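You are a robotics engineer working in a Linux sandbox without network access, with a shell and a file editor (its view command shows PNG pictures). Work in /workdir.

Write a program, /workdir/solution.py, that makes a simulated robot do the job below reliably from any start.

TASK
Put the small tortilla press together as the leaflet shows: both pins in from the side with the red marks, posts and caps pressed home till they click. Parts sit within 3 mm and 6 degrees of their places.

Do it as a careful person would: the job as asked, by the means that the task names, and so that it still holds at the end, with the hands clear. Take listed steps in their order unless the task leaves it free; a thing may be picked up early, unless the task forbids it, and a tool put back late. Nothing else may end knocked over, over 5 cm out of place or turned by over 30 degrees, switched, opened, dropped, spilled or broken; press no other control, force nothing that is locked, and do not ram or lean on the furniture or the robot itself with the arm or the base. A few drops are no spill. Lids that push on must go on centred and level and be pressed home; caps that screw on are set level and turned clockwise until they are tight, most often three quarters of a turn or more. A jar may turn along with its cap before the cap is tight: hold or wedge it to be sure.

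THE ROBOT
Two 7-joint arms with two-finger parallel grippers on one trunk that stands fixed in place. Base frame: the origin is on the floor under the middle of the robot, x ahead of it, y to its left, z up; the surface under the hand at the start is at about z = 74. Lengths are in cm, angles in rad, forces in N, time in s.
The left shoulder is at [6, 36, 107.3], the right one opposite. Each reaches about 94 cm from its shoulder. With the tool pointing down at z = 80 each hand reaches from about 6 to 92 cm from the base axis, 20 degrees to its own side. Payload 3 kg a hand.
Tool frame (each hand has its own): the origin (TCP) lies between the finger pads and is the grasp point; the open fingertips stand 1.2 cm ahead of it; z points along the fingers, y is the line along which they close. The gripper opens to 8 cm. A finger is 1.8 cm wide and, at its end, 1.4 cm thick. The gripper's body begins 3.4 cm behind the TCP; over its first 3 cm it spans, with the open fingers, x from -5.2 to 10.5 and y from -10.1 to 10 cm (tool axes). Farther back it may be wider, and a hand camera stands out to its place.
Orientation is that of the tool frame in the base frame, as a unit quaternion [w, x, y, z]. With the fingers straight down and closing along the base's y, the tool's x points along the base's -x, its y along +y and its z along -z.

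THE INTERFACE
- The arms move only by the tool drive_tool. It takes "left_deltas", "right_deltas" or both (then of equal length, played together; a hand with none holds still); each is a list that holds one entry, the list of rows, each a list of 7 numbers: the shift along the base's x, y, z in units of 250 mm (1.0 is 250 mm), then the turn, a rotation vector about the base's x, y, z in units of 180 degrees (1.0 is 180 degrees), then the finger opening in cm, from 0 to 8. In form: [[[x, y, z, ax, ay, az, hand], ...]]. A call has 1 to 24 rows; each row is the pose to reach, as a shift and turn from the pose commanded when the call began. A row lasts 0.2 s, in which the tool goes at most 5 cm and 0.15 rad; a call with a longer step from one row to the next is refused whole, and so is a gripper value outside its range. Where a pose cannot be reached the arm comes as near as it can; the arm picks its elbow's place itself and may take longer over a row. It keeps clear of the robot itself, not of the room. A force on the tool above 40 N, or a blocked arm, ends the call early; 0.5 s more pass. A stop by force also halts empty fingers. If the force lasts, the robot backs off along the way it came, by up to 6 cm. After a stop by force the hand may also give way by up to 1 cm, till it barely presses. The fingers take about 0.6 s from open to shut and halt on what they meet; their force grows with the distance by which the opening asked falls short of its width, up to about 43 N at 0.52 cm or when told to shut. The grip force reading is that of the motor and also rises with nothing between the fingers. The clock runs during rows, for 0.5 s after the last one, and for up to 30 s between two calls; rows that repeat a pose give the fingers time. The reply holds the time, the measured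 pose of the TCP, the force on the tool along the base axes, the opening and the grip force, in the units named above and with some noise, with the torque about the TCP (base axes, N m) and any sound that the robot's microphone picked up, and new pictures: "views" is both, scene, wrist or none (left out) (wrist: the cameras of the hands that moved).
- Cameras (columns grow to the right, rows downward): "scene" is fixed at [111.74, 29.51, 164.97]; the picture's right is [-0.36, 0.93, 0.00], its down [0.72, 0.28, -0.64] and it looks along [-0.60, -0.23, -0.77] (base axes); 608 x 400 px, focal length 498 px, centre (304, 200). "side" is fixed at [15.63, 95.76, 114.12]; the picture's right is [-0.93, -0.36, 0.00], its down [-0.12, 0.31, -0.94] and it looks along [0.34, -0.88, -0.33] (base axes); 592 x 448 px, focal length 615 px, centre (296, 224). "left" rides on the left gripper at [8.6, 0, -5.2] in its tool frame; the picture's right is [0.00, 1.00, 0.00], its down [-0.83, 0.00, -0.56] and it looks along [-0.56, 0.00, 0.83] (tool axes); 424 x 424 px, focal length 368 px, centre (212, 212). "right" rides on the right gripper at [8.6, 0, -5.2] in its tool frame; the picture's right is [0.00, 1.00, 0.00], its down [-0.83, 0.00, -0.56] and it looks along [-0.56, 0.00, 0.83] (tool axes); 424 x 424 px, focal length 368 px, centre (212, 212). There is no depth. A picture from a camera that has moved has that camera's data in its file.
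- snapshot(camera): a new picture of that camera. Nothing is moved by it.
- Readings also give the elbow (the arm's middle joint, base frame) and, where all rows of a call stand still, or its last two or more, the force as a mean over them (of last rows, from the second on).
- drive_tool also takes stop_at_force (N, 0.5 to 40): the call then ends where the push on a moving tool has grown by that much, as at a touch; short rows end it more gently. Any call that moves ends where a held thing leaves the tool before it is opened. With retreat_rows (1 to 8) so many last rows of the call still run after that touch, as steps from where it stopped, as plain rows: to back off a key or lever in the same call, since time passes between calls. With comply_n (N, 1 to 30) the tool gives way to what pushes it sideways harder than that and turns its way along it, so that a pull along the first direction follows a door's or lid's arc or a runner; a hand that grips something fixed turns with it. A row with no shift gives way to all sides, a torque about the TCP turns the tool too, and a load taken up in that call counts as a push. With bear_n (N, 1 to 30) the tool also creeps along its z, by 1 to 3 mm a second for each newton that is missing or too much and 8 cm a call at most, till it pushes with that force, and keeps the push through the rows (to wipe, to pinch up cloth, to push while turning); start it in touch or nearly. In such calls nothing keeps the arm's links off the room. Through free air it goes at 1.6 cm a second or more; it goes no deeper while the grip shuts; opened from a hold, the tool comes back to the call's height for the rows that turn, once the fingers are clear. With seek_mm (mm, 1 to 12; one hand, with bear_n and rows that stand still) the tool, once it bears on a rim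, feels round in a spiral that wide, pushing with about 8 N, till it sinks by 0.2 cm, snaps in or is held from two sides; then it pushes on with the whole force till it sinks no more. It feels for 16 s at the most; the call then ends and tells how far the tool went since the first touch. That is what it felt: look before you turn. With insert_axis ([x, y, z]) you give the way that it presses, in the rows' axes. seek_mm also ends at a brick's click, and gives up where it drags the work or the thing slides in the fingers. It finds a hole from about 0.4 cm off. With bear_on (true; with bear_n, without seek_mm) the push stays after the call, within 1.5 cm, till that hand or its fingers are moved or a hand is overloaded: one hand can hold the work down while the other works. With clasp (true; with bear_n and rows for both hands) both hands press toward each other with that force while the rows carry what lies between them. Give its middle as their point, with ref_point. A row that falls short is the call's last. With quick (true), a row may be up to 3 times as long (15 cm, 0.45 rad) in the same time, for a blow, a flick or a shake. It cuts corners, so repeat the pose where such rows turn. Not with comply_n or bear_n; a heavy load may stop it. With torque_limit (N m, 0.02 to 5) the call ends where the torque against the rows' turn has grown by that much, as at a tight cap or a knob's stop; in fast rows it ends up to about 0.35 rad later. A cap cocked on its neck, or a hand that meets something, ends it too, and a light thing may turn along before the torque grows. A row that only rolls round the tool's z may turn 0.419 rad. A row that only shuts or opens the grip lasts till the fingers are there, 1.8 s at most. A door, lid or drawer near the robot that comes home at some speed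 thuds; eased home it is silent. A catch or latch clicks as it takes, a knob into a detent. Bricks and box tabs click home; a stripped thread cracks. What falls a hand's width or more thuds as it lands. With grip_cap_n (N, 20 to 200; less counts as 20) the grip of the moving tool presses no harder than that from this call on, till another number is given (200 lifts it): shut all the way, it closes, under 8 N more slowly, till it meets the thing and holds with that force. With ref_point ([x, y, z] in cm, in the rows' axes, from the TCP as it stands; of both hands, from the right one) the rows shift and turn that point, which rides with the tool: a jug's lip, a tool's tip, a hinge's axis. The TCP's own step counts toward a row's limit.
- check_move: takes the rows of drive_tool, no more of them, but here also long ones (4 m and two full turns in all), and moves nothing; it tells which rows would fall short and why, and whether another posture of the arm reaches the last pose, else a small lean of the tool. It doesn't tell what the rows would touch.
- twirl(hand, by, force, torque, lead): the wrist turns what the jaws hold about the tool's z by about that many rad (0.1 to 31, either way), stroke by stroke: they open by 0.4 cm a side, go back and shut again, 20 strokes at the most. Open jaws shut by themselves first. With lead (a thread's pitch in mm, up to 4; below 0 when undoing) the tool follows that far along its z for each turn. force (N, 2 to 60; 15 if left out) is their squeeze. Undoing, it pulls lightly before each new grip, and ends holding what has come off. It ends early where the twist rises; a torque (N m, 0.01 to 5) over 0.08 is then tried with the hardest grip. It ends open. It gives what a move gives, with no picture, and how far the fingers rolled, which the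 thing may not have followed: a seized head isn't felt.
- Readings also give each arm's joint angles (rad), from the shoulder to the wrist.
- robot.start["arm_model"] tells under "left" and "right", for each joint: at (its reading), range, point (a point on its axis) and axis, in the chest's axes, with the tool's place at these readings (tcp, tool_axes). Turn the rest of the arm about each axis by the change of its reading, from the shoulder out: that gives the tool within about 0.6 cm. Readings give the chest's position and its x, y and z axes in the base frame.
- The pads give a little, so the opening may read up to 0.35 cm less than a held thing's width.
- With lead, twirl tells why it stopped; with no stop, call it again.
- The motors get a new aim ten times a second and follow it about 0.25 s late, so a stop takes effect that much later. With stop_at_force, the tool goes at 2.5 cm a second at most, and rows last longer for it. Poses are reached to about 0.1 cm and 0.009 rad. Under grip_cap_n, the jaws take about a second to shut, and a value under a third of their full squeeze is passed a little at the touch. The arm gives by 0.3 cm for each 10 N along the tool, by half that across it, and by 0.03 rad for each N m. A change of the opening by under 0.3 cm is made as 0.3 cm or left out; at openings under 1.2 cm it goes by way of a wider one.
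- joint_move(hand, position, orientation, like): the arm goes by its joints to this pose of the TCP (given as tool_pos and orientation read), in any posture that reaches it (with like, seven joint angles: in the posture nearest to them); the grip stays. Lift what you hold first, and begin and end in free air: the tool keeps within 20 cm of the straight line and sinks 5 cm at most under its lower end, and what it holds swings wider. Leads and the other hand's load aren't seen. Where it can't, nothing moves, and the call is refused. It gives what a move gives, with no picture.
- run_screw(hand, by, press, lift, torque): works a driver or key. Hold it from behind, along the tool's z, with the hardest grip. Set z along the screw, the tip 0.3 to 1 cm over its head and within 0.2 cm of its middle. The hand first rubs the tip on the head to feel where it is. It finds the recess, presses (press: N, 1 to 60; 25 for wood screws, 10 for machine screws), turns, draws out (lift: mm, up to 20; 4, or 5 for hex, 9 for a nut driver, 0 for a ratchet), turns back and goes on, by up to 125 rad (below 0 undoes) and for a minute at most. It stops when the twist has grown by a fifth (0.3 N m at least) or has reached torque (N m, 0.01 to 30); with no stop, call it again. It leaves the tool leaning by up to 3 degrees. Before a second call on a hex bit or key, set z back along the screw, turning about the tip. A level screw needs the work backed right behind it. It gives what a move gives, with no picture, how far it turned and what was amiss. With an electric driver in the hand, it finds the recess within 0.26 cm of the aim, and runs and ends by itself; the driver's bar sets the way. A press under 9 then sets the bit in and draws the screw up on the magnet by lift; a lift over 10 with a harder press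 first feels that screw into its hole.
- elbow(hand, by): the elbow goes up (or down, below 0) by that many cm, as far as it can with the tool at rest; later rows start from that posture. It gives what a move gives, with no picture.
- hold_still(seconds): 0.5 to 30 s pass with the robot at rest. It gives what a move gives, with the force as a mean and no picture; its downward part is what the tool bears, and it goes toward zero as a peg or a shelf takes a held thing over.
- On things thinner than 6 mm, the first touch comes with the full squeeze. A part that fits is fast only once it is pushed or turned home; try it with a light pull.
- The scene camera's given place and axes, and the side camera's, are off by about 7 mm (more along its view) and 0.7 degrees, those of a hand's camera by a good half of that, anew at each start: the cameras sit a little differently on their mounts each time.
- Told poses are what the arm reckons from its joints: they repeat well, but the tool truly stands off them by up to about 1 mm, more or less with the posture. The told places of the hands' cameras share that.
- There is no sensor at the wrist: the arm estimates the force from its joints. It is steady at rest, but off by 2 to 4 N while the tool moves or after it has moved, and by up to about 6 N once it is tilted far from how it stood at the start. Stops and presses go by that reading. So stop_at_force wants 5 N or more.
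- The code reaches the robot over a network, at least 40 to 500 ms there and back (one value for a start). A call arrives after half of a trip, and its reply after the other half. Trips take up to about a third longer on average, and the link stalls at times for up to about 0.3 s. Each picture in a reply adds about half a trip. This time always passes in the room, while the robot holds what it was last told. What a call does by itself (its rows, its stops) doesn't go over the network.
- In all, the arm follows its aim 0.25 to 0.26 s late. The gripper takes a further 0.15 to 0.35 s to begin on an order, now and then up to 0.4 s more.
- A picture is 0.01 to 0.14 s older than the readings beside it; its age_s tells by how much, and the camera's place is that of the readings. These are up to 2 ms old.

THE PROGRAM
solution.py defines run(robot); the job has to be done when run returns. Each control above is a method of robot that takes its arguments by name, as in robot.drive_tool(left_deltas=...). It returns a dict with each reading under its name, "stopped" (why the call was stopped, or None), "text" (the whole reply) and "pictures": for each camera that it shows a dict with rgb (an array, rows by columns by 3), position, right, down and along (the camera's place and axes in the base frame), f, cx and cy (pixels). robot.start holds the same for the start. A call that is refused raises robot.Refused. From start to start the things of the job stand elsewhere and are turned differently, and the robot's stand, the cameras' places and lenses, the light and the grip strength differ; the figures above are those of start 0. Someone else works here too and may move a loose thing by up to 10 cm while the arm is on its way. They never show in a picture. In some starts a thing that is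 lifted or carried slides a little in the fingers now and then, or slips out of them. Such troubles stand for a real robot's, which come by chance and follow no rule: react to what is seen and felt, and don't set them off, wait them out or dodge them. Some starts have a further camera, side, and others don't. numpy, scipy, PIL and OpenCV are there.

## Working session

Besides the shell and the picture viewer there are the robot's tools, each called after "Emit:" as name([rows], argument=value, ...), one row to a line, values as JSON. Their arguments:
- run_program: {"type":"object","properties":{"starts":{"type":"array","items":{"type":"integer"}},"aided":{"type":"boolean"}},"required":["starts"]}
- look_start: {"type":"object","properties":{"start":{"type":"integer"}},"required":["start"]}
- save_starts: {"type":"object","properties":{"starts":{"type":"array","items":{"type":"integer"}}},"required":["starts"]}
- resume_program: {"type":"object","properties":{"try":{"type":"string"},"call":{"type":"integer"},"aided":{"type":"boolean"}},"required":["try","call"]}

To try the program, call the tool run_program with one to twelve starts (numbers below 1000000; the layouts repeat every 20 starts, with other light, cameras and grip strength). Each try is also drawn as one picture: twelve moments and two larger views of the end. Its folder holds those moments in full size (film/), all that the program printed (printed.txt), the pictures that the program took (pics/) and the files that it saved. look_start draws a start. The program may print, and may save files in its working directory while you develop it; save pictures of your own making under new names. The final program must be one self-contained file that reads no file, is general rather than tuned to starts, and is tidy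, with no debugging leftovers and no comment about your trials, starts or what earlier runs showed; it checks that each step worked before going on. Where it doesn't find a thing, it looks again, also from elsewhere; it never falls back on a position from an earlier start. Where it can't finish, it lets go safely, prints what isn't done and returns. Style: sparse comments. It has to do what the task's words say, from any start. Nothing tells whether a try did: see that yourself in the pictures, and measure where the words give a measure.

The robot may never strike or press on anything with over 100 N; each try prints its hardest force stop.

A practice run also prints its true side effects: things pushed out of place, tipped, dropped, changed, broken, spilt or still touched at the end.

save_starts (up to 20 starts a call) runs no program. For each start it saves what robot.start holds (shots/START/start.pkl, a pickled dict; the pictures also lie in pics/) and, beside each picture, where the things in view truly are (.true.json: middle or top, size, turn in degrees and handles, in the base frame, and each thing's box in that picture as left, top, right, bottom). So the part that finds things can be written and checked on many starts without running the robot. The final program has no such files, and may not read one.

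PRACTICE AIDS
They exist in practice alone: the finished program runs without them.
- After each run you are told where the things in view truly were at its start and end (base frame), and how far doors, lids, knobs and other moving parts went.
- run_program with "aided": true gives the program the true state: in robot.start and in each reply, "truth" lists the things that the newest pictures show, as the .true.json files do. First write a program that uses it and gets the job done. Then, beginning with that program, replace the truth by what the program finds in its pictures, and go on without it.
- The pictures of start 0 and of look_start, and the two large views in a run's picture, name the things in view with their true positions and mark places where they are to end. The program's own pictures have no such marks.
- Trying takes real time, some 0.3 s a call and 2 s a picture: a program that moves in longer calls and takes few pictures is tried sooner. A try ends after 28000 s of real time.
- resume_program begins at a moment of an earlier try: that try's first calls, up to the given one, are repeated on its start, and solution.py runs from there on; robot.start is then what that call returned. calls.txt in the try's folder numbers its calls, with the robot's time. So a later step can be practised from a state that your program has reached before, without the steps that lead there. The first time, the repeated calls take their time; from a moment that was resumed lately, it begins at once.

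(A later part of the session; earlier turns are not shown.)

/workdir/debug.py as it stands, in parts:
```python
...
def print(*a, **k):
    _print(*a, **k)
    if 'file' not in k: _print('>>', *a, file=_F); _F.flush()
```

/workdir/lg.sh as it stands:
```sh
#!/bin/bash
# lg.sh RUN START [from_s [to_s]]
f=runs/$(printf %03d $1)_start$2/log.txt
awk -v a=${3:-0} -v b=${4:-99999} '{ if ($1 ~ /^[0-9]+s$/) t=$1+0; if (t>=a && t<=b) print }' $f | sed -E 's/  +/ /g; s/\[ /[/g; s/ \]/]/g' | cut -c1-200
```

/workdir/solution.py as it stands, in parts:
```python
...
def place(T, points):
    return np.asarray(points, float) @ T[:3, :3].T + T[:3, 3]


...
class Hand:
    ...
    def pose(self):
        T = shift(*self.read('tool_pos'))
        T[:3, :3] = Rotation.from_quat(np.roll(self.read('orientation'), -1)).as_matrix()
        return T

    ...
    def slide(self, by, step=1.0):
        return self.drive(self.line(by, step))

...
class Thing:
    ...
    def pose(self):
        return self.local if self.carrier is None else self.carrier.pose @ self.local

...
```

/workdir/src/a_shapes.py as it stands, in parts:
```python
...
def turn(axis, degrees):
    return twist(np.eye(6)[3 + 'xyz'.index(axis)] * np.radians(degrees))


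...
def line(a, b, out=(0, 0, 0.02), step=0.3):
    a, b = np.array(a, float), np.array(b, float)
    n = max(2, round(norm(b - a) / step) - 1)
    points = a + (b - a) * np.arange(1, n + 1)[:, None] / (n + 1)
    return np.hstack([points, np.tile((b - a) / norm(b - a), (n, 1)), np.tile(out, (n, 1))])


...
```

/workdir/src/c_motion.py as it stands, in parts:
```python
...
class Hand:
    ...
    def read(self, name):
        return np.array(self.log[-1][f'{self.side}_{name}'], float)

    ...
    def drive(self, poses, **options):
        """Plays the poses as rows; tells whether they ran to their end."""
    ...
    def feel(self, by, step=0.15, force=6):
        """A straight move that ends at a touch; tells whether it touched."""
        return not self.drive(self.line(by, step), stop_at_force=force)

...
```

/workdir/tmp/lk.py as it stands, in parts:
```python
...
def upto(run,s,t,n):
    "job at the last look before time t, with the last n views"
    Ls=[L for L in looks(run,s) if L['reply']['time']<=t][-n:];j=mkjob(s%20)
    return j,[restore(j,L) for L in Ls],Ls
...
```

```bash
cd /workdir; ./lg.sh 24 8 | grep -v 'check ' | awk '/gripped short pin/{p=1} p' | head -34 | cut -c1-170; echo; ./lg.sh 24 9 | grep -v 'check ' | awk '/gripped long pin/{p=1} p' | head -36 | cut -c1-170
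```

```text
719s gripped short pin 1.70 1.72 
 ! 723s right [46.82 -8. 82.68] ['stopped in row 8 (right hand): the held thing left the tool; the commanded pose is now the measured one']
>> Trouble: the short pin slipped out of the right hand.
742s study short pin 2 24 0.04 0.04 0.09 
742s find short pin @[48.36 -6.86 75.86] 89 0.37 0.34 127 ERR [0.07 0.04 -0.09] tilt 94
778s study short pin 2 63 0.02 0.02 0.02 
778s find short pin @[48.29 -6.85 75.92] 89 0.71 0.27 23 ERR [0.01 0.05 -0.03] tilt 94
778s take short pin right 0.60 4.36 1.72 1.80 
793s unwind right [-0.08 -0.46 -0.44 2.61 -0.23 0.97 -0.34] 
799s refit short pin @[48.3 -6.85 75.92] 89 0.58 0.50 ERR [0.02 0.04 -0.03] tilt 94
>> Trouble: the fingers met something on their way to the short pin.
823s study short pin 2 78 0.02 0.02 0.02 
823s find short pin @[48.33 -6.85 75.93] 89 0.58 0.27 23 ERR [0.05 0.05 -0.02] tilt 94
823s take short pin right 0.61 4.27 1.72 1.80 
830s refit short pin @[48.32 -6.85 75.93] 89 0.60 0.63 ERR [0.04 0.05 -0.02] tilt 94
>> Trouble: the fingers met something on their way to the short pin.
854s study short pin 2 78 0.02 0.02 0.02 
854s find short pin @[48.31 -6.86 75.92] 89 0.54 0.28 23 ERR [0.02 0.04 -0.02] tilt 94
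854s take short pin right 1.14 10.73 1.72 1.80 
869s unwind right [-0.09 -0.46 -0.43 2.61 -0.23 0.97 -0.35] 
874s refit short pin @[48.32 -6.86 75.92] 89 0.57 0.59 ERR [0.03 0.04 -0.02] tilt 94
>> Trouble: the fingers met something on their way to the short pin.
899s study short pin 2 78 0.02 0.02 0.02 
899s find short pin @[48.31 -6.85 75.92] 89 0.53 0.27 23 ERR [0.02 0.05 -0.02] tilt 94
899s take short pin right 1.03 4.37 1.72 1.80 
907s refit short pin @[48.32 -6.86 75.92] 89 0.56 0.59 ERR [0.03 0.04 -0.02] tilt 94
>> Trouble: the fingers met something on their way to the short pin.
931s study short pin 2 78 0.02 0.02 0.02 
931s find short pin @[48.33 -6.83 75.93] 89 0.54 0.25 23 ERR [0.04 0.07 -0.01] tilt 94
931s take short pin right 1.09 10.66 1.72 1.80 
946s unwind right [-0.09 -0.47 -0.43 2.62 -0.23 0.95 -0.35] 
950s refit short pin @[48.32 -6.84 75.93] 89 0.58 0.61 ERR [0.03 0.06 -0.02] tilt 94
>> Trouble: the fingers met something on their way to the short pin.
975s study short pin 2 78 0.02 0.02 0.02 

649s gripped long pin 1.68 1.72 
 ! 654s right [62.04 -12.65 84.25] ['stopped in row 8 (right hand): the held thing left the tool; the commanded pose is now the measured one']
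>> Trouble: the long pin slipped out of the right hand.
675s study long pin 2 23 0.04 0.04 0.08 
675s find long pin @[60.89 -10.96 75.87] 93 0.34 0.31 127 ERR [0.07 -0.06 -0.05] tilt 93
706s study long pin 2 80 0.02 0.02 0.02 
706s find long pin @[60.92 -10.94 75.85] 90 0.43 0.29 23 ERR [0.12 -0.04 -0.08] tilt 93
706s refit short pin @[58.57 -16.12 76.26] 90 0.09 0.12 ERR [7.17 -0.02 0.05] tilt 90
724s study short pin 2 66 0.02 0.02 0.02 
724s find short pin @[51.43 -16.16 76.21] 90 0.56 0.16 23 ERR [0.03 -0.06 0.01] tilt 90
>> Trouble: there is no way to take the long pin.
748s study long pin 2 66 0.01 0.02 0.02 
748s find long pin @[60.95 -10.94 75.97] 90 0.46 0.19 23 ERR [0.15 -0.04 0.05] tilt 93
748s take long pin right 0.92 2.12 1.72 1.80 
757s refit long pin @[60.96 -10.93 75.98] 90 0.53 0.54 ERR [0.16 -0.03 0.06] tilt 93
>> Trouble: the fingers met something on their way to the long pin.
783s study long pin 2 66 0.01 0.02 0.02 
783s find long pin @[60.96 -10.93 75.97] 90 0.43 0.20 23 ERR [0.16 -0.03 0.04] tilt 93
783s take long pin right 1.72 2.18 1.72 1.80 
791s refit long pin @[60.96 -10.94 75.97] 90 0.52 0.54 ERR [0.16 -0.04 0.04] tilt 93
>> Trouble: the fingers met something on their way to the long pin.
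805s unwind right [-0.08 -0.46 -0.45 2.61 -0.22 0.96 -0.35] 
820s study long pin 2 66 0.01 0.02 0.02 
820s find long pin @[60.95 -10.92 75.96] 90 0.47 0.33 23 ERR [0.16 -0.02 0.04] tilt 93
820s take long pin right 1.43 2.08 1.72 1.80 
827s refit long pin @[60.97 -10.92 75.97] 90 0.52 0.51 ERR [0.17 -0.02 0.05] tilt 93
>> Trouble: the fingers met something on their way to the long pin.
851s study long pin 2 66 0.01 0.02 0.02 
851s find long pin @[60.9 -10.94 75.91] 91 0.44 0.33 23 ERR [0.09 -0.04 -0.02] tilt 93
851s take long pin right 1.06 3.00 1.72 1.80 
858s refit long pin @[60.9 -10.94 75.91] 91 0.49 0.49 ERR [0.09 -0.04 -0.02] tilt 93
>> Trouble: the fingers met something on their way to the long pin.
884s study long pin 2 66 0.01 0.02 0.02 
884s find long pin @[60.93 -10.94 75.95] 90 0.42 0.21 23 ERR [0.04 -0.04 0.02] tilt 93
884s take long pin right 1.61 2.25 1.72 1.80 
899s unwind right [-0.09 -0.46 -0.44 2.62 -0.23 0.96 -0.34] 
```

```bash
cd /workdir/tmp; cat > v.py <<'E'
from lk import *
ims=[]
for s,t in ((8,800),(9,758)):
  j,V,Ls=upto(24,s,t,3)
  ims.append(np.hstack([cv2.resize(v.rgb[::-1,::-1,::-1].astype(np.uint8),None,fx=1.3,fy=1.3) for v in V]))
cv2.imwrite('a.png',np.vstack(ims))
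E
python3 v.py; grep -n -E ' 80[0-9]\.| 79[89]' ../runs/024_start8/calls.txt | head -12 | cut -c1-260
```

```text
403:403 798.7 s drive_tool
404:404 799.9 s drive_tool
405:405 802.5 s drive_tool
406:406 802.5 s check_move
407:407 803.3 s drive_tool
408:408 803.4 s check_move
409:409 804.5 s drive_tool
410:410 804.6 s check_move
411:411 807.8 s drive_tool
412:412 808.3 s check_move
```

View /workdir/tmp/a.png

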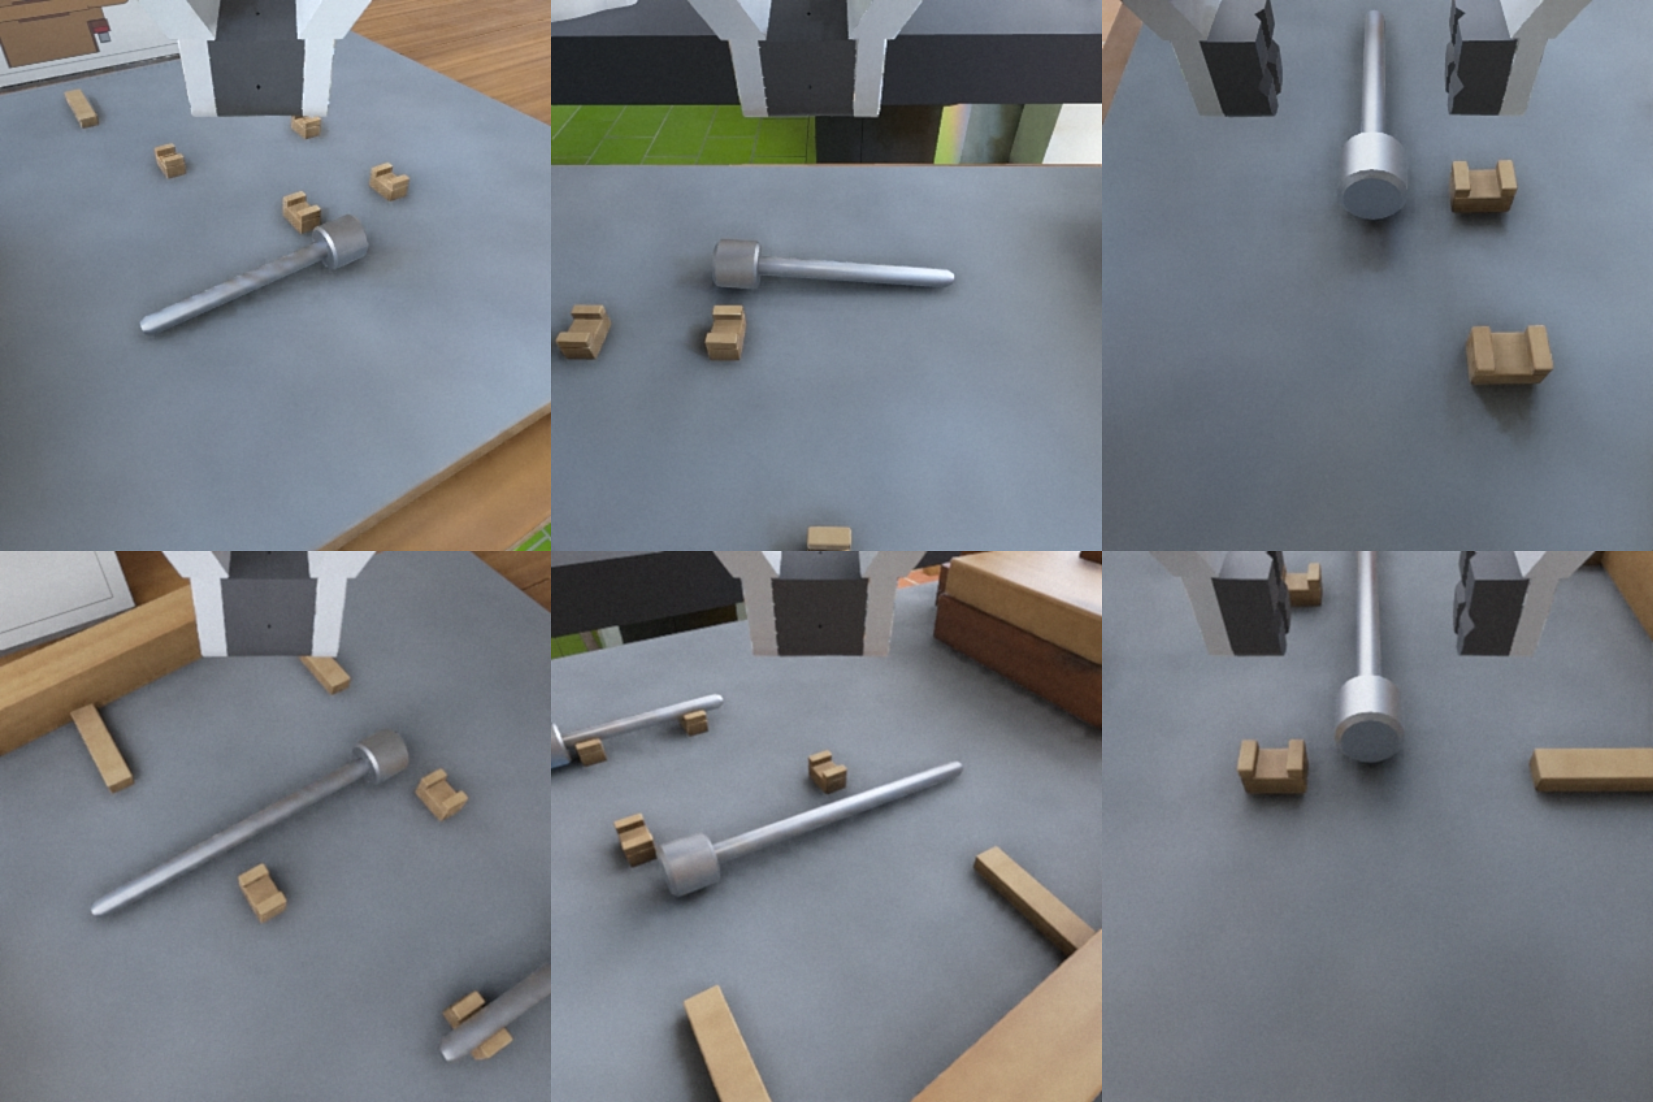

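```bash
cd /workdir; ./lg.sh 24 9 | grep -v 'check ' | awk '/gripped long pin/{exit} 1' | grep -v -E 'post|lid|unwind' | cut -c1-150; echo; ./lg.sh 24 6 | awk '/gripped long pin.s/{p=1} p' | head -64 | cut -c1-200
```

```text
19s find board @[56.68 12.78 75.31] 1 0.28 0.23 14 
19s find leaflet @[77.77 9.68 73.89] -0 0.32 0.28 14 
19s find base @[55.54 12.29 77.88] -90 0.55 0.26 14 ERR [-0.06 -0.01 -0.02] tilt 0
46s calibrate base @[55.61 12.32 78.02] -90 0.89 4 0.27 0.53 -0.18 ERR [0.01 0.02 0.12] tilt 0
69s calibrate base @[55.62 12.31 77.98] -90 0.85 4 -0.04 -0.28 0.03 ERR [0.01 0.01 0.08] tilt 0
69s find board @[56.48 12.31 75.29] 0 0.67 0.34 14 
69s find leaflet @[77.09 9.38 74.41] -2 0.99 0.43 14 
69s find lever @[70.74 -2.25 76.59] 5 0.86 0.52 30 ERR [0.14 -0.05 -0.01] tilt 16
69s find long pin @[53.88 37.11 76.] 1 0.47 0.45 14 ERR [-3.92 50.92 -0.2] tilt 90
69s find short pin @[58.58 -16.36 76.07] 91 0.43 0.39 14 ERR [7.17 -0.26 -0.13] tilt 90
69s find long pin's cap @[58.4 31.39 76.61] 95 0.66 0.61 14 ERR [-0. 0.09 0.21] tilt 90
69s find short pin's cap @[51.42 31.34 76.61] 92 0.64 0.61 14 ERR [0.02 0.04 0.21] tilt 90
149s see base @[55.54 12.25 78.02] -90 0.82 0.83 0.03 ERR [-0.06 -0.05 0.12] tilt 0
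232s see base @[55.54 12.33 78.01] -90 0.72 0.72 0.03 ERR [0.04 0.03 0.11] tilt 0
271s refit long pin @[53.73 37.55 75.92] -1 0.05 0.54 ERR [-4.07 51.34 -0.26] tilt 90
317s see base @[55.55 12.32 78.01] -90 0.50 0.50 0.03 ERR [0.05 0.02 0.11] tilt 0
338s see base @[55.58 12.46 77.97] -91 0.58 0.65 0.09 ERR [0.08 0.16 0.07] tilt 0
349s study long pin 2 77 0.02 0.02 0.02 
349s find long pin @[52.73 32.93 78.9] 173 0.13 0.11 117 ERR [-6.27 46.8 2.72] tilt 90
379s study long pin 2 25 0.04 0.04 0.08 
379s find long pin @[65.46 10.56 78.9] 92 0.26 0.21 127 ERR [7.04 24.96 2.71] tilt 90
427s find long pin @[57.8 -13.69 77.82] -94 0.35 0.32 122 ERR [-0.63 -0.48 1.74] tilt 90
470s study long pin 2 74 0.02 0.02 0.02 
470s find long pin @[51.5 -14.16 76.26] 89 0.30 0.26 117 ERR [-6.89 0.24 0.07] tilt 90
498s study long pin 2 69 0.01 0.02 0.02 
498s find long pin @[51.51 -14.11 76.36] 89 0.26 0.22 117 ERR [-6.88 0.29 0.17] tilt 90
531s study long pin 2 27 0.04 0.04 0.08 
531s find long pin @[58.19 -14.25 76.75] 87 0.32 0.28 127 ERR [-0.18 0.14 0.46] tilt 90
568s study long pin 2 80 0.02 0.02 0.02 
568s find long pin @[58.78 -13.63 76.93] 95 0.21 0.18 117 ERR [0.33 0.75 0.62] tilt 90
602s study long pin 2 27 0.05 0.05 0.08 
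602s find long pin @[58.43 -14.4 76.2] 91 0.40 0.30 127 ERR [0.02 0. -0.01] tilt 90
635s study long pin 2 84 0.02 0.02 0.02 
635s find long pin @[58.43 -14.42 76.12] 90 0.43 0.19 23 ERR [0.03 -0.02 -0.08] tilt 90
635s refit short pin @[58.43 -16.42 76.14] 90 0.49 0.49 ERR [7.03 -0.32 -0.06] tilt 90
635s take long pin right 0.90 0.48 1.72 1.80 
643s refit long pin @[58.43 -14.41 76.13] 90 0.50 0.48 ERR [0.03 -0.01 -0.07] tilt 90

590s gripped long pin's cap 1.70 1.70 
607s study long pin's cap 2 5 0.04 0.06 0.05 
618s unwind right [0.14 -0.52 -0.66 2.6 -0.36 1. -0.24] 
618s see base @[43.76 14.07 77.94] -91 0.56 0.59 0.02 ERR [0.06 0.07 0.04] tilt 0
618s held long pin's cap @[53.97 22.28 80.31] -91 0.56 54 [0.16 -0.04 -0.27 | 0.0 -1.0 -0.2] ERR [-0.03 0.18 0.11] tilt 91
618s goal long pin's cap [-6.20 9.00 3.80 | -38.0 0.0 0.0] 
629s home long pin True -0.00 0 
634s cap on long pin's cap 0.00 0.00 -0.04 
638s cap on long pin's cap 0.00 0.18 -0.21 
644s cap on long pin's cap -0.00 -0.18 -0.10 
649s cap on long pin's cap 0.16 0.09 -0.22 
653s cap on long pin's cap -0.16 -0.09 -0.59 
657s cap on long pin's cap -0.16 0.09 -0.42 
663s cap on long pin's cap 0.16 -0.09 -0.24 
668s cap on long pin's cap 0.00 0.36 -0.21 
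675s cap on long pin's cap -0.00 -0.36 -0.20 
681s cap on long pin's cap 0.31 0.18 -0.20 
688s cap on long pin's cap -0.31 -0.18 -0.10 
695s cap on long pin's cap -0.31 0.18 -0.21 
702s cap on long pin's cap 0.31 -0.18 -0.20 
>> Trouble: the long pin's cap does not go onto its pin.
724s study long pin's cap 2 5 0.04 0.07 0.05 
735s unwind right [0.13 -0.52 -0.64 2.6 -0.36 1. -0.24] 
735s see base @[43.69 14.12 77.93] -91 0.38 0.43 0.10 ERR [-0.01 0.02 0.03] tilt 0
735s held long pin's cap @[53.78 22.14 79.98] -91 0.61 54 [-0.03 0.06 0.03 | -0.0 -0.1 0.1] ERR [0.08 0.14 0.08] tilt 91
735s goal long pin's cap [-6.20 9.00 3.80 | -38.0 0.0 0.0] 
>> Trouble: the right hand was stopped on its way.
>> Trouble: the right hand was stopped on its way.
748s set down long pin's cap @[56.05 33.65 76.16] -92 [56.05 33.65 76.16 | 0.0 0.0 -91.6] 1.39 ERR [2.35 11.65 -3.74] tilt 91
770s study long pin's cap 2 61 0.02 0.02 0.03 
770s find long pin's cap @[55.96 33.45 76.09] -92 0.75 0.68 23 ERR [-0.04 0.05 -0.01] tilt 90
770s face long pin's cap 0.30 -0.19 
770s take long pin's cap left 1.42 0.34 1.70 0.80 
779s refit long pin's cap @[55.96 33.45 76.08] -92 0.78 0.80 ERR [-0.04 0.05 -0.02] tilt 90
790s cap touch long pin's cap True -0.02 0.85 
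792s gripped long pin's cap 1.68 1.70 
810s study long pin's cap 2 5 0.04 0.06 0.05 
822s unwind right [0.13 -0.52 -0.64 2.6 -0.36 1. -0.24] 
822s see base @[43.68 14.1 77.93] -91 0.40 0.41 0.05 ERR [-0.02 0. 0.03] tilt 0
822s held long pin's cap @[53.73 22.34 80.02] -92 0.61 54 [0.13 0.01 -0.05 | -0.0 0.9 -0.0] ERR [0.03 0.14 0.02] tilt 90
822s goal long pin's cap [-6.20 9.00 3.80 | -38.0 0.0 0.0] 
 ! 830s right [53.18 5.69 81.02] ['stopped in row 16 (right hand): the force on the tool passed its limit at 40 N (the readings are from after the stop); the commanded pose is now the measured one']
>> Trouble: the right hand was stopped on its way.
850s study long pin's cap 2 5 0.05 0.07 0.06 
862s unwind right [0.13 -0.52 -0.64 2.6 -0.36 1. -0.25] 
862s see base @[43.68 14.13 77.92] -91 0.43 0.45 0.06 ERR [-0.02 0.03 0.02] tilt 0
862s held long pin's cap @[53.69 22.24 79.99] -91 0.61 54 [0.04 0.01 -0.02 | -0.0 0.2 -0.0] ERR [0.09 0.14 -0.01] tilt 91
862s goal long pin's cap [-6.20 9.00 3.80 | -38.0 0.0 0.0] 
 ! 869s right [53.22 5.87 80.97] ['stopped in row 16 (right hand): the force on the tool passed its limit at 40 N (the readings are from after the stop); the commanded pose is now the measured one']
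>> Trouble: the right hand was stopped on its way.
888s study long pin's cap 2 5 0.05 0.07 0.06 
899s unwind right [0.13 -0.52 -0.64 2.61 -0.36 0.99 -0.24] 
899s see base @[43.69 14.14 77.92] -91 0.45 0.47 0.09 ERR [-0.01 0.04 0.02] tilt 0
899s held long pin's cap @[53.58 22.24 80.06] -91 0.62 54 [-0.03 -0.01 0.02 | 0.0 -0.0 -0.1] ERR [0.08 0.24 0.06] tilt 91
899s goal long pin's cap [-6.20 9.00 3.80 | -38.0 0.0 0.0] 
910s home long pin True -0.03 0 
917s cap on long pin's cap 0.00 0.00 0.74 
928s press long pin's cap True 4.70 1 
935s head long pin's cap [7.48 9.08 4.61] 
952s study lever 2 52 0.02 0.03 0.02 
952s find lever @[57.66 -12.95 76.97] 179 0.85 0.60 31 ERR [0.06 0.05 0.07] tilt 0
952s face lever 0.30 -0.39 
952s take lever right 0.58 1.11 2.20 1.80 
964s refit lever @[57.65 -12.96 76.98] 179 0.79 0.83 ERR [0.05 0.04 0.08] tilt 0
```

```bash
cd /workdir/tmp; cat > v.py <<'E'
from lk import *
ims=[]
for s,t in ((6,620),(6,736),(6,823)):
  j,V,Ls=upto(24,s,t,3)
  ims.append(np.hstack([v.rgb[::-1,::-1,::-1].astype(np.uint8) for v in V]))
  for L in Ls: print(L['reply']['time'],[(t['name'],t['centre']) for t in L['reply']['truth'] if 'hinge' in t['name'] or 'base' in t['name']],L['reply']['left_joint angles'],L['reply']['left_elbow'])
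cv2.imwrite('a.png',np.vstack(ims))
E
python3 v.py; ls ../runs/024_start6/film;  awk '$2>617 && $2<640' ../runs/024_start6/calls.txt
```

```text
595.7 [('press base', [43.7, 14.0, 77.7]), ('long hinge pin', [53.5, 13.6, 79.0])] [-0.019, 0.661, 0.271, 1.836, -0.035, 1.314, -1.33] [31.68, 34.3, 127.31]
601.9 [('press base', [43.7, 14.0, 77.7]), ('long hinge pin', [53.5, 13.6, 79.0])] [-0.019, 0.663, 0.271, 1.834, -0.035, 1.314, -1.33] [31.68, 34.3, 127.31]
606.7 [('press base', [43.7, 14.0, 77.7]), ('long hinge pin', [53.5, 13.6, 79.0])] [-0.019, 0.663, 0.271, 1.834, -0.035, 1.314, -1.33] [31.68, 34.3, 127.31]
713.1 [('press base', [43.7, 14.1, 77.7]), ('long hinge pin', [53.4, 12.7, 79.0])] [-0.019, 0.668, 0.278, 1.834, -0.052, 1.316, -1.318] [31.9, 34.2, 127.19]
719.3 [('press base', [43.7, 14.1, 77.7]), ('long hinge pin', [53.4, 12.7, 79.0])] [-0.019, 0.668, 0.279, 1.834, -0.051, 1.316, -1.318] [31.8, 34.2, 127.19]
724.1 [('press base', [43.7, 14.1, 77.7]), ('long hinge pin', [53.4, 12.7, 79.0])] [-0.019, 0.668, 0.278, 1.834, -0.051, 1.316, -1.318] [31.89, 34.2, 127.21]
798.5 [('press base', [43.7, 14.1, 77.7]), ('long hinge pin', [53.4, 12.7, 79.0])] [-0.15, 0.693, 0.414, 1.836, -0.117, 1.319, -1.258] [32.19, 36.6, 126.8]
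804.7 [('press base', [43.7, 14.1, 77.7]), ('long hinge pin', [53.4, 12.7, 79.0])] [-0.15, 0.693, 0.414, 1.836, -0.117, 1.319, -1.258] [32.19, 36.6, 126.8]
809.8 [('press base', [43.7, 14.1, 77.7]), ('long hinge pin', [53.4, 12.7, 79.0])] [-0.15, 0.693, 0.414, 1.836, -0.117, 1.319, -1.258] [32.19, 36.6, 126.8]
00_0s.png
01_44s.png
02_106s.png
03_159s.png
04_224s.png
05_318s.png
06_402s.png
07_554s.png
08_763s.png
09_947s.png
10_1107s.png
11_1246s.png
285 617.8 s joint_move
286 621.3 s check_move
287 625.5 s drive_tool
288 625.9 s check_move
289 629.0 s drive_tool
290 630.5 s drive_tool
291 631.6 s drive_tool
292 633.7 s drive_tool
293 634.8 s drive_tool
294 636.0 s drive_tool
295 638.5 s drive_tool
296 639.6 s drive_tool
```

View /workdir/tmp/a.png

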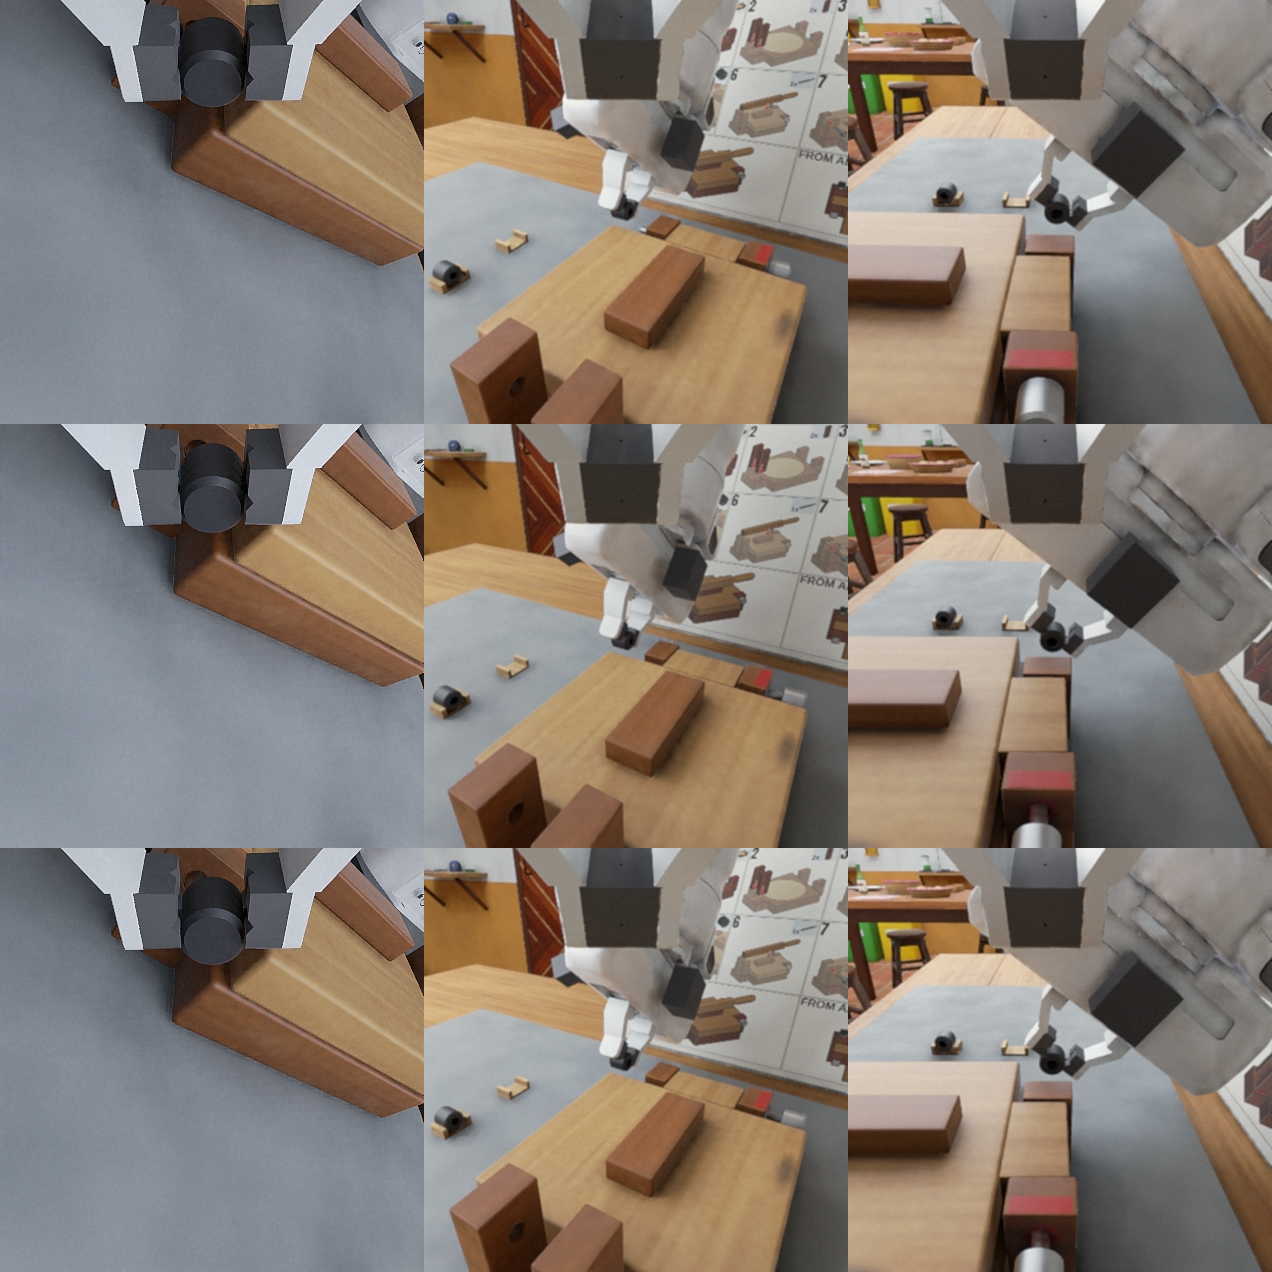

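```bash
cd /workdir; cat src/a_shapes.py src/b_vision.py src/c_motion.py | grep -v '#D$' > tmp/lib.py; cp tmp/lib.py solution.py; cat >> solution.py <<'E'

def run(robot):
    np.set_printoptions(precision=2, suppress=True, linewidth=200)
    st=robot.start; log=[st]
    def mk(side):
        h=Hand.__new__(Hand);h.robot,h.side,h.log,h.asked=robot,side,log,0.0;return h
    L,R=mk('left'),mk('right')
    inward=turn('z',-91)[:3,0]; p0=L.pose;r0=R.pose
    def rep(s): print(s,(L.pose-p0)[:3,3],(R.pose-r0)[:3,3],L.read('ft_force'),R.read('ft_force'),(log[-1]['stopped'] or '')[:60],[l for l in log[-1]['text'].splitlines() if l.startswith('heard')])
    def truth():
        L.drive([L.pose],views='both')
        print([(t['name'],t['centre'],t['yaw'],t['tilt']) for t in log[-1]['truth'] if 'cap' in t['name'] or 'hinge' in t['name']])
    rep('start');truth()
    L.feel(1.45*inward,.07,5);rep('5');truth()
    L.drive([L.pose]*3);rep('still')
    for k in range(8):
        poses=L.line(.12*inward,.07);L.drive(poses+poses[-1:]*2);rep('step')
    truth()
E
```

```text
(no output)
```

Emit:
resume_program(try="024_start6", call=291, aided=true)

```text
start 6: the program ran to its end; ended at 653 s after 13 calls; force stops 0; side effects: tp lid is still touched; tp hinge is still touched; tp hinge cap is still touched; picture: runs/025_start6/film.png
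truly, at the start (base frame, cm): press base middle [46.6, 13.8, 77.7], turned -92.0 degrees; press lid middle [55.3, 50.9, 76.9], turned 74.0 degrees; press lever middle [57.6, -13.0, 76.9], turned 178.0 degrees; long hinge pin middle [48.6, -12.4, 76.2], turned 178.0 degrees; short lever pin middle [41.5, -13.9, 76.2], turned 178.0 degrees; press post middle [36.8, 28.1, 79.2], turned -92.0 degrees; press post middle [36.0, 0.1, 79.2], turned -92.0 degrees; pin cap middle [50.0, 32.7, 76.4], turned -2.0 degrees; pin cap middle [43.0, 32.9, 76.4], turned -2.0 degrees; grey work board middle [47.4, 13.8, 75.1], turned -92.0 degrees; tortilla press leaflet middle [77.9, 10.1, 87.3], turned -90.0 degrees
truly, at the end (base frame, cm): press base middle [43.7, 14.0, 77.7], turned -91.0 degrees; press lid middle [46.0, 14.0, 79.7], turned -92.0 degrees; press lever middle [57.6, -13.0, 76.9], turned 178.0 degrees; long hinge pin middle [53.5, 13.5, 79.0], turned 179.0 degrees; short lever pin middle [41.5, -13.9, 76.2], turned 178.0 degrees; press post middle [34.8, 16.3, 80.3], turned -92.0 degrees; press post middle [34.7, 12.1, 80.3], turned -91.0 degrees; pin cap middle [53.7, 19.8, 79.0], turned 0.0 degrees; pin cap middle [42.8, 32.9, 76.4], turned 178.0 degrees; grey work board middle [47.3, 13.8, 75.1], turned -92.0 degrees; tortilla press leaflet middle [77.9, 10.1, 87.3], turned -90.0 degrees
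start [0. 0. 0.] [0. 0. 0.] [1.1 0.5 0. ] [ 0.  -1.   2.3]  []
[('long hinge pin', [53.5, 13.6, 79.0], 179.0, 90), ('pin cap', [53.7, 21.1, 79.0], 0.0, 91), ('pin cap', [42.8, 32.9, 76.4], 179.0, 90)]
5 [-0.01 -0.41  0.02] [ 0.   -0.01  0.  ] [ 0.3  0.2 -0.3] [ 0.  -1.   2.2] stopped in row 7 (left hand): the force on the tool changed  []
[('long hinge pin', [53.5, 13.6, 79.0], 179.0, 90), ('pin cap', [53.7, 20.7, 79.0], 0.0, 91), ('pin cap', [42.8, 32.9, 76.4], 179.0, 90)]
still [-0.01 -0.41  0.02] [ 0.   -0.01  0.  ] [ 0.  -0.2 -0.4] [ 0.  -1.   2.2]  []
step [-0.04 -0.54  0.  ] [ 0.   -0.01  0.  ] [-0.1 -0.8 -1.1] [ 0.  -1.3  2.2]  []
step [-0.04 -0.67  0.02] [ 0.   -0.01  0.  ] [ 0.4  0.  -0.4] [-0.1 -1.2  2.1]  []
step [-0.04 -0.67  0.02] [ 0.   -0.01  0.  ] [ 0.3  0.  -0.3] [ 0.  -1.3  2.1]  []
step [-0.05 -0.83  0.01] [ 0.   -0.01  0.  ] [ 0.4  0.1 -0.5] [-0.1 -1.3  2.2]  []
step [-0.01 -0.91 -0.02] [ 0.   -0.01  0.  ] [0.7 2.3 1.3] [ 0.  -1.4  2.2]  []
step [-0.03 -1.06  0.02] [ 0.   -0.01  0.  ] [-0.8 -0.7 -0.4] [ 0.  -1.4  2.2]  []
step [-0.02 -1.2  -0.01] [ 0.   -0.02  0.01] [-0.7 -0.8 -2.3] [ 0.1 -0.6  2.2]  []
step [-0.04 -1.29 -0.01] [ 0.03 -0.08  0.  ] [-0.8  1.7 -2.1] [-0.1 -2.1  1.8]  []
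[('long hinge pin', [53.5, 13.5, 79.0], 179.0, 90), ('pin cap', [53.7, 19.8, 79.0], 0.0, 90), ('pin cap', [42.8, 32.9, 76.4], 178.0, 90)]
```

```bash
cd /workdir; cp tmp/lib.py solution.py; cat >> solution.py <<'E'

def run(robot):
    np.set_printoptions(precision=2, suppress=True, linewidth=200)
    st=robot.start; log=[st]
    def mk(side):
        h=Hand.__new__(Hand);h.robot,h.side,h.log,h.asked=robot,side,log,0.0;return h
    L,R=mk('left'),mk('right')
    B=turn('z',-91);inward=B[:3,0]; p0=L.pose;r0=R.pose
    def rep(s): print(s,(L.pose-p0)[:3,3],(R.pose-r0)[:3,3],L.read('ft_force'),R.read('ft_force'),(log[-1]['stopped'] or '')[:200],[l for l in log[-1]['text'].splitlines() if l.startswith('heard')])
    def truth():
        L.drive([L.pose],views='both')
        print([(t['centre']) for t in log[-1]['truth'] if 'cap' in t['name'] or 'hinge' in t['name']][:2])
    for f,y,z in ((5,0,0),(5,0,0),(5,0,.18),(5,0,-.18),(5,-.16,0),(5,0,0),(8,0,0),(8,0,.18),(8,.16,0),(8,-.16,0),(8,0,0)):
        L.slide(p0[:3,3]+place(B,[0,y,z])-L.pose[:3,3],.5)
        L.feel(1.45*inward,.07,f);rep((f,y,z));L.slide(-.8*inward)
    truth()
E
```

```text
(no output)
```

Emit:
resume_program(try="024_start6", call=291, aided=true)

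```text
start 6: the program ran to its end; ended at 705 s after 34 calls; force stops 0; side effects: tp hinge cap is still touched; picture: runs/026_start6/film.png
truly, at the start (base frame, cm): press base middle [46.6, 13.8, 77.7], turned -92.0 degrees; press lid middle [55.3, 50.9, 76.9], turned 74.0 degrees; press lever middle [57.6, -13.0, 76.9], turned 178.0 degrees; long hinge pin middle [48.6, -12.4, 76.2], turned 178.0 degrees; short lever pin middle [41.5, -13.9, 76.2], turned 178.0 degrees; press post middle [36.8, 28.1, 79.2], turned -92.0 degrees; press post middle [36.0, 0.1, 79.2], turned -92.0 degrees; pin cap middle [50.0, 32.7, 76.4], turned -2.0 degrees; pin cap middle [43.0, 32.9, 76.4], turned -2.0 degrees; grey work board middle [47.4, 13.8, 75.1], turned -92.0 degrees; tortilla press leaflet middle [77.9, 10.1, 87.3], turned -90.0 degrees
truly, at the end (base frame, cm): press base middle [43.7, 14.0, 77.7], turned -91.0 degrees; press lid middle [46.0, 14.0, 79.7], turned -91.0 degrees; press lever middle [57.6, -13.0, 76.9], turned 178.0 degrees; long hinge pin middle [53.5, 13.0, 79.0], turned 178.0 degrees; short lever pin middle [41.5, -13.9, 76.2], turned 178.0 degrees; press post middle [34.8, 16.3, 80.3], turned -92.0 degrees; press post middle [34.7, 12.1, 80.3], turned -91.0 degrees; pin cap middle [53.8, 20.5, 79.0], turned 0.0 degrees; pin cap middle [42.8, 32.9, 76.4], turned 178.0 degrees; grey work board middle [47.3, 13.8, 75.1], turned -92.0 degrees; tortilla press leaflet middle [77.9, 10.1, 87.3], turned -90.0 degrees
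(5, 0, 0) [-0.02 -0.36  0.01] [0. 0. 0.] [ 0.8 -1.   0.5] [ 0.  -1.2  2.3] stopped in row 7 (left hand): the force on the tool changed by as much as was asked; the commanded pose now lies on the row's line, as far along as the tool got []
(5, 0, 0) [-0.02 -1.34 -0.01] [ 0.04 -0.14 -0.01] [ 0.4  3.9 -0.3] [ 0.1 -3.2  1.5]  []
(5, 0, 0.18) [ 0.04 -0.35  0.14] [ 0.01 -0.12  0.  ] [ 0.2  0.3 -2. ] [ 0.1 -0.2  0.5] stopped in row 9 (left hand): the force on the tool changed by as much as was asked; the commanded pose now lies on the row's line, as far along as the tool got []
(5, 0, -0.18) [ 0.02 -0.63 -0.1 ] [ 0.02 -0.16 -0.01] [-0.7 -0.3 -0.8] [ 0.6 -0.2  0.8] stopped in row 12 (left hand): the force on the tool changed by as much as was asked; the commanded pose now lies on the row's line, as far along as the tool got []
(5, -0.16, 0) [-0.16 -1.41  0.01] [ 0.04 -0.21 -0.02] [-1.4  3.1 -1. ] [ 0.  -1.3  1.5]  []
(5, 0, 0) [-0.03 -1.37 -0.03] [ 0.01 -0.19 -0.02] [-1.4 -1.2 -1.4] [ 0.3 -0.5  1.2]  []
(8, 0, 0) [-0.08 -1.38 -0.01] [ 0.02 -0.18 -0.02] [-2.4 -0.2 -1.1] [ 0.3 -0.8  1.3]  []
(8, 0, 0.18) [ 0.02 -0.59  0.21] [ 0.06 -0.38 -0.02] [-1.5 -0.7 -0.7] [ 0.1 -1.   0.7] stopped in row 15 (left hand): the force on the tool changed by as much as was asked; the commanded pose now lies on the row's line, as far along as the tool got []
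(8, 0.16, 0) [ 0.15 -0.86  0.  ] [ 0.1  -0.64 -0.03] [ 0.  -1.6 -2.4] [-1.2 -1.1  1.5] stopped in row 21 (left hand): the force on the tool changed by as much as was asked; the commanded pose now lies on the row's line, as far along as the tool got []
(8, -0.16, 0) [-0.15 -1.46  0.03] [ 0.1  -0.64 -0.04] [-1.2 -0.3 -0.2] [-1.   0.1  1.3]  []
(8, 0, 0) [ 0.02 -1.34 -0.04] [ 0.1  -0.65 -0.04] [-4.7  0.1 -0.7] [-1.1 -0.5  1.4]  []
[[53.5, 13.0, 79.0], [53.8, 20.5, 79.0]]
```

```bash
cd /workdir; cp tmp/lib.py solution.py; cat >> solution.py <<'E'

def run(robot):
    np.set_printoptions(precision=2, suppress=True, linewidth=200)
    st=robot.start; log=[st]
    def mk(side):
        h=Hand.__new__(Hand);h.robot,h.side,h.log,h.asked=robot,side,log,0.0;return h
    L,R=mk('left'),mk('right')
    B=turn('z',-91);inward=B[:3,0]; p0=L.pose;r0=R.pose
    def rep(s): print(s,log[-1]['time'],(L.pose-p0)[:3,3],(R.pose-r0)[:3,3],L.read('ft_force'),R.read('ft_force'),(log[-1]['stopped'] or '')[:200],[l for l in log[-1]['text'].splitlines() if l.startswith('heard') or 'seek' in l or 'felt' in l])
    def truth():
        L.drive([L.pose],views='both')
        print([(t['centre'],t['yaw'],t['tilt']) for t in log[-1]['truth'] if 'cap' in t['name'] or 'hinge' in t['name']][:2])
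    for y,z in ((0.15,0.1),(-.3,.2),(0,-.3),(.3,0),(0,0)):
        L.slide(p0[:3,3]+place(B,[0,y,z])-L.pose[:3,3],.5)
        L.drive([L.pose]*2,bear_n=6,seek_mm=5,insert_axis=inward.tolist());rep((y,z));truth()
        L.slide(-inward*((L.pose-p0)[:3,3]@inward),.3)
    print(log[-3]['text'][:600])
E
```

```text
(no output)
```

Emit:
resume_program(try="024_start6", call=291, aided=true)

```text
start 6: the program ran to its end; ended at 694 s after 20 calls; force stops 0; side effects: tp hinge cap is still touched; picture: runs/027_start6/film.png
truly, at the start (base frame, cm): press base middle [46.6, 13.8, 77.7], turned -92.0 degrees; press lid middle [55.3, 50.9, 76.9], turned 74.0 degrees; press lever middle [57.6, -13.0, 76.9], turned 178.0 degrees; long hinge pin middle [48.6, -12.4, 76.2], turned 178.0 degrees; short lever pin middle [41.5, -13.9, 76.2], turned 178.0 degrees; press post middle [36.8, 28.1, 79.2], turned -92.0 degrees; press post middle [36.0, 0.1, 79.2], turned -92.0 degrees; pin cap middle [50.0, 32.7, 76.4], turned -2.0 degrees; pin cap middle [43.0, 32.9, 76.4], turned -2.0 degrees; grey work board middle [47.4, 13.8, 75.1], turned -92.0 degrees; tortilla press leaflet middle [77.9, 10.1, 87.3], turned -90.0 degrees
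truly, at the end (base frame, cm): press base middle [43.8, 13.9, 77.7], turned -92.0 degrees; press lid middle [46.0, 13.9, 79.7], turned -92.0 degrees; press lever middle [57.6, -13.0, 76.9], turned 178.0 degrees; short lever pin middle [41.5, -13.9, 76.2], turned 178.0 degrees; press post middle [34.8, 16.3, 80.3], turned -93.0 degrees; press post middle [34.7, 12.1, 80.3], turned -92.0 degrees; pin cap middle [53.9, 21.1, 78.9], turned -4.0 degrees; pin cap middle [42.8, 32.9, 76.4], turned 178.0 degrees; grey work board middle [47.3, 13.8, 75.1], turned -92.0 degrees; tortilla press leaflet middle [77.9, 10.1, 87.3], turned -90.0 degrees
(0.15, 0.1) 637.8 [ 0.04 -1.47 -0.05] [ 0.04 -0.28  0.05] [-2.1 -1.4 -1.8] [-0.4 -1.2  2.7] stopped in row 2 (left hand): it sank and bears again, or is held from two sides; the commanded pose is now the measured one []
[([53.8, 19.6, 79.0], -2.0, 90), ([42.8, 32.9, 76.4], 179.0, 90)]
(-0.3, 0.2) 652.9 [-0.54 -1.05  1.1 ] [ 0.07 -0.42  0.07] [ 0.3  0.4 -1.4] [ 0.1 -0.6  0.5] stopped in row 2 (left hand): it sank and bears again, or is held from two sides; the commanded pose is now the measured one []
[([53.2, 20.1, 80.1], -4.0, 89), ([42.8, 32.9, 76.4], 178.0, 90)]
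(0, -0.3) 664.9 [-0.09 -1.58 -0.03] [ 0.08 -0.42  0.06] [-1.7 -1.1 -0.4] [-0.2 -1.1  0.4] stopped in row 2 (left hand): it sank and bears again, or is held from two sides; the commanded pose is now the measured one []
[([53.6, 19.6, 79.0], -4.0, 89), ([42.8, 32.9, 76.4], 178.0, 90)]
(0.3, 0) 677.4 [-0.05 -1.63 -0.04] [ 0.08 -0.41  0.06] [ 0.2  0.1 -0.4] [ 0.2 -0.8 -0.9] stopped in row 2 (left hand): it sank and bears again, or is held from two sides; the commanded pose is now the measured one []
[([53.7, 19.5, 79.0], -3.0, 89), ([42.8, 32.9, 76.4], 178.0, 90)]
(0, 0) 690.3 [ 0.11 -1.75 -0.08] [ 0.06 -0.53  0.06] [-1.7  0.6  0.3] [-0.1 -2.   0.5] stopped in row 2 (left hand): it sank and bears again, or is held from two sides; the commanded pose is now the measured one []
[([53.8, 19.4, 78.9], -4.0, 89), ([42.8, 32.9, 76.4], 178.0, 90)]
time: 690.3
left_tool_pos: [54.36, 19.76, 79.56]
left_orientation: [-0.27, 0.675, 0.648, -0.227]
left_ft_force: [-1.7, 0.6, 0.3]
left_mean force: [0.01, 3.83, -1.38]
left_ft_torque: [0.1, -0.02, 0.08]
left_grip_width: 1.7
left_finger_force: 31.2
left_joint angles: [-0.091, 0.782, 0.422, 1.731, -0.152, 1.401, -1.203]
left_elbow: [33.79, 35.09, 124.39]
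right_tool_pos: [53.48, 5.77, 79.82]
right_orientation: [0.001, -0.698, 0.716, 0.001]
right_ft_force: [-0.1, -2.0, 0.5]
right_mean force: [0.33, -2.01, -0.51]
right_ft_torque: [0.07, -0.14, 0.04]
right_grip_width: 0.0
right_finger_force: 24.3
righ
```

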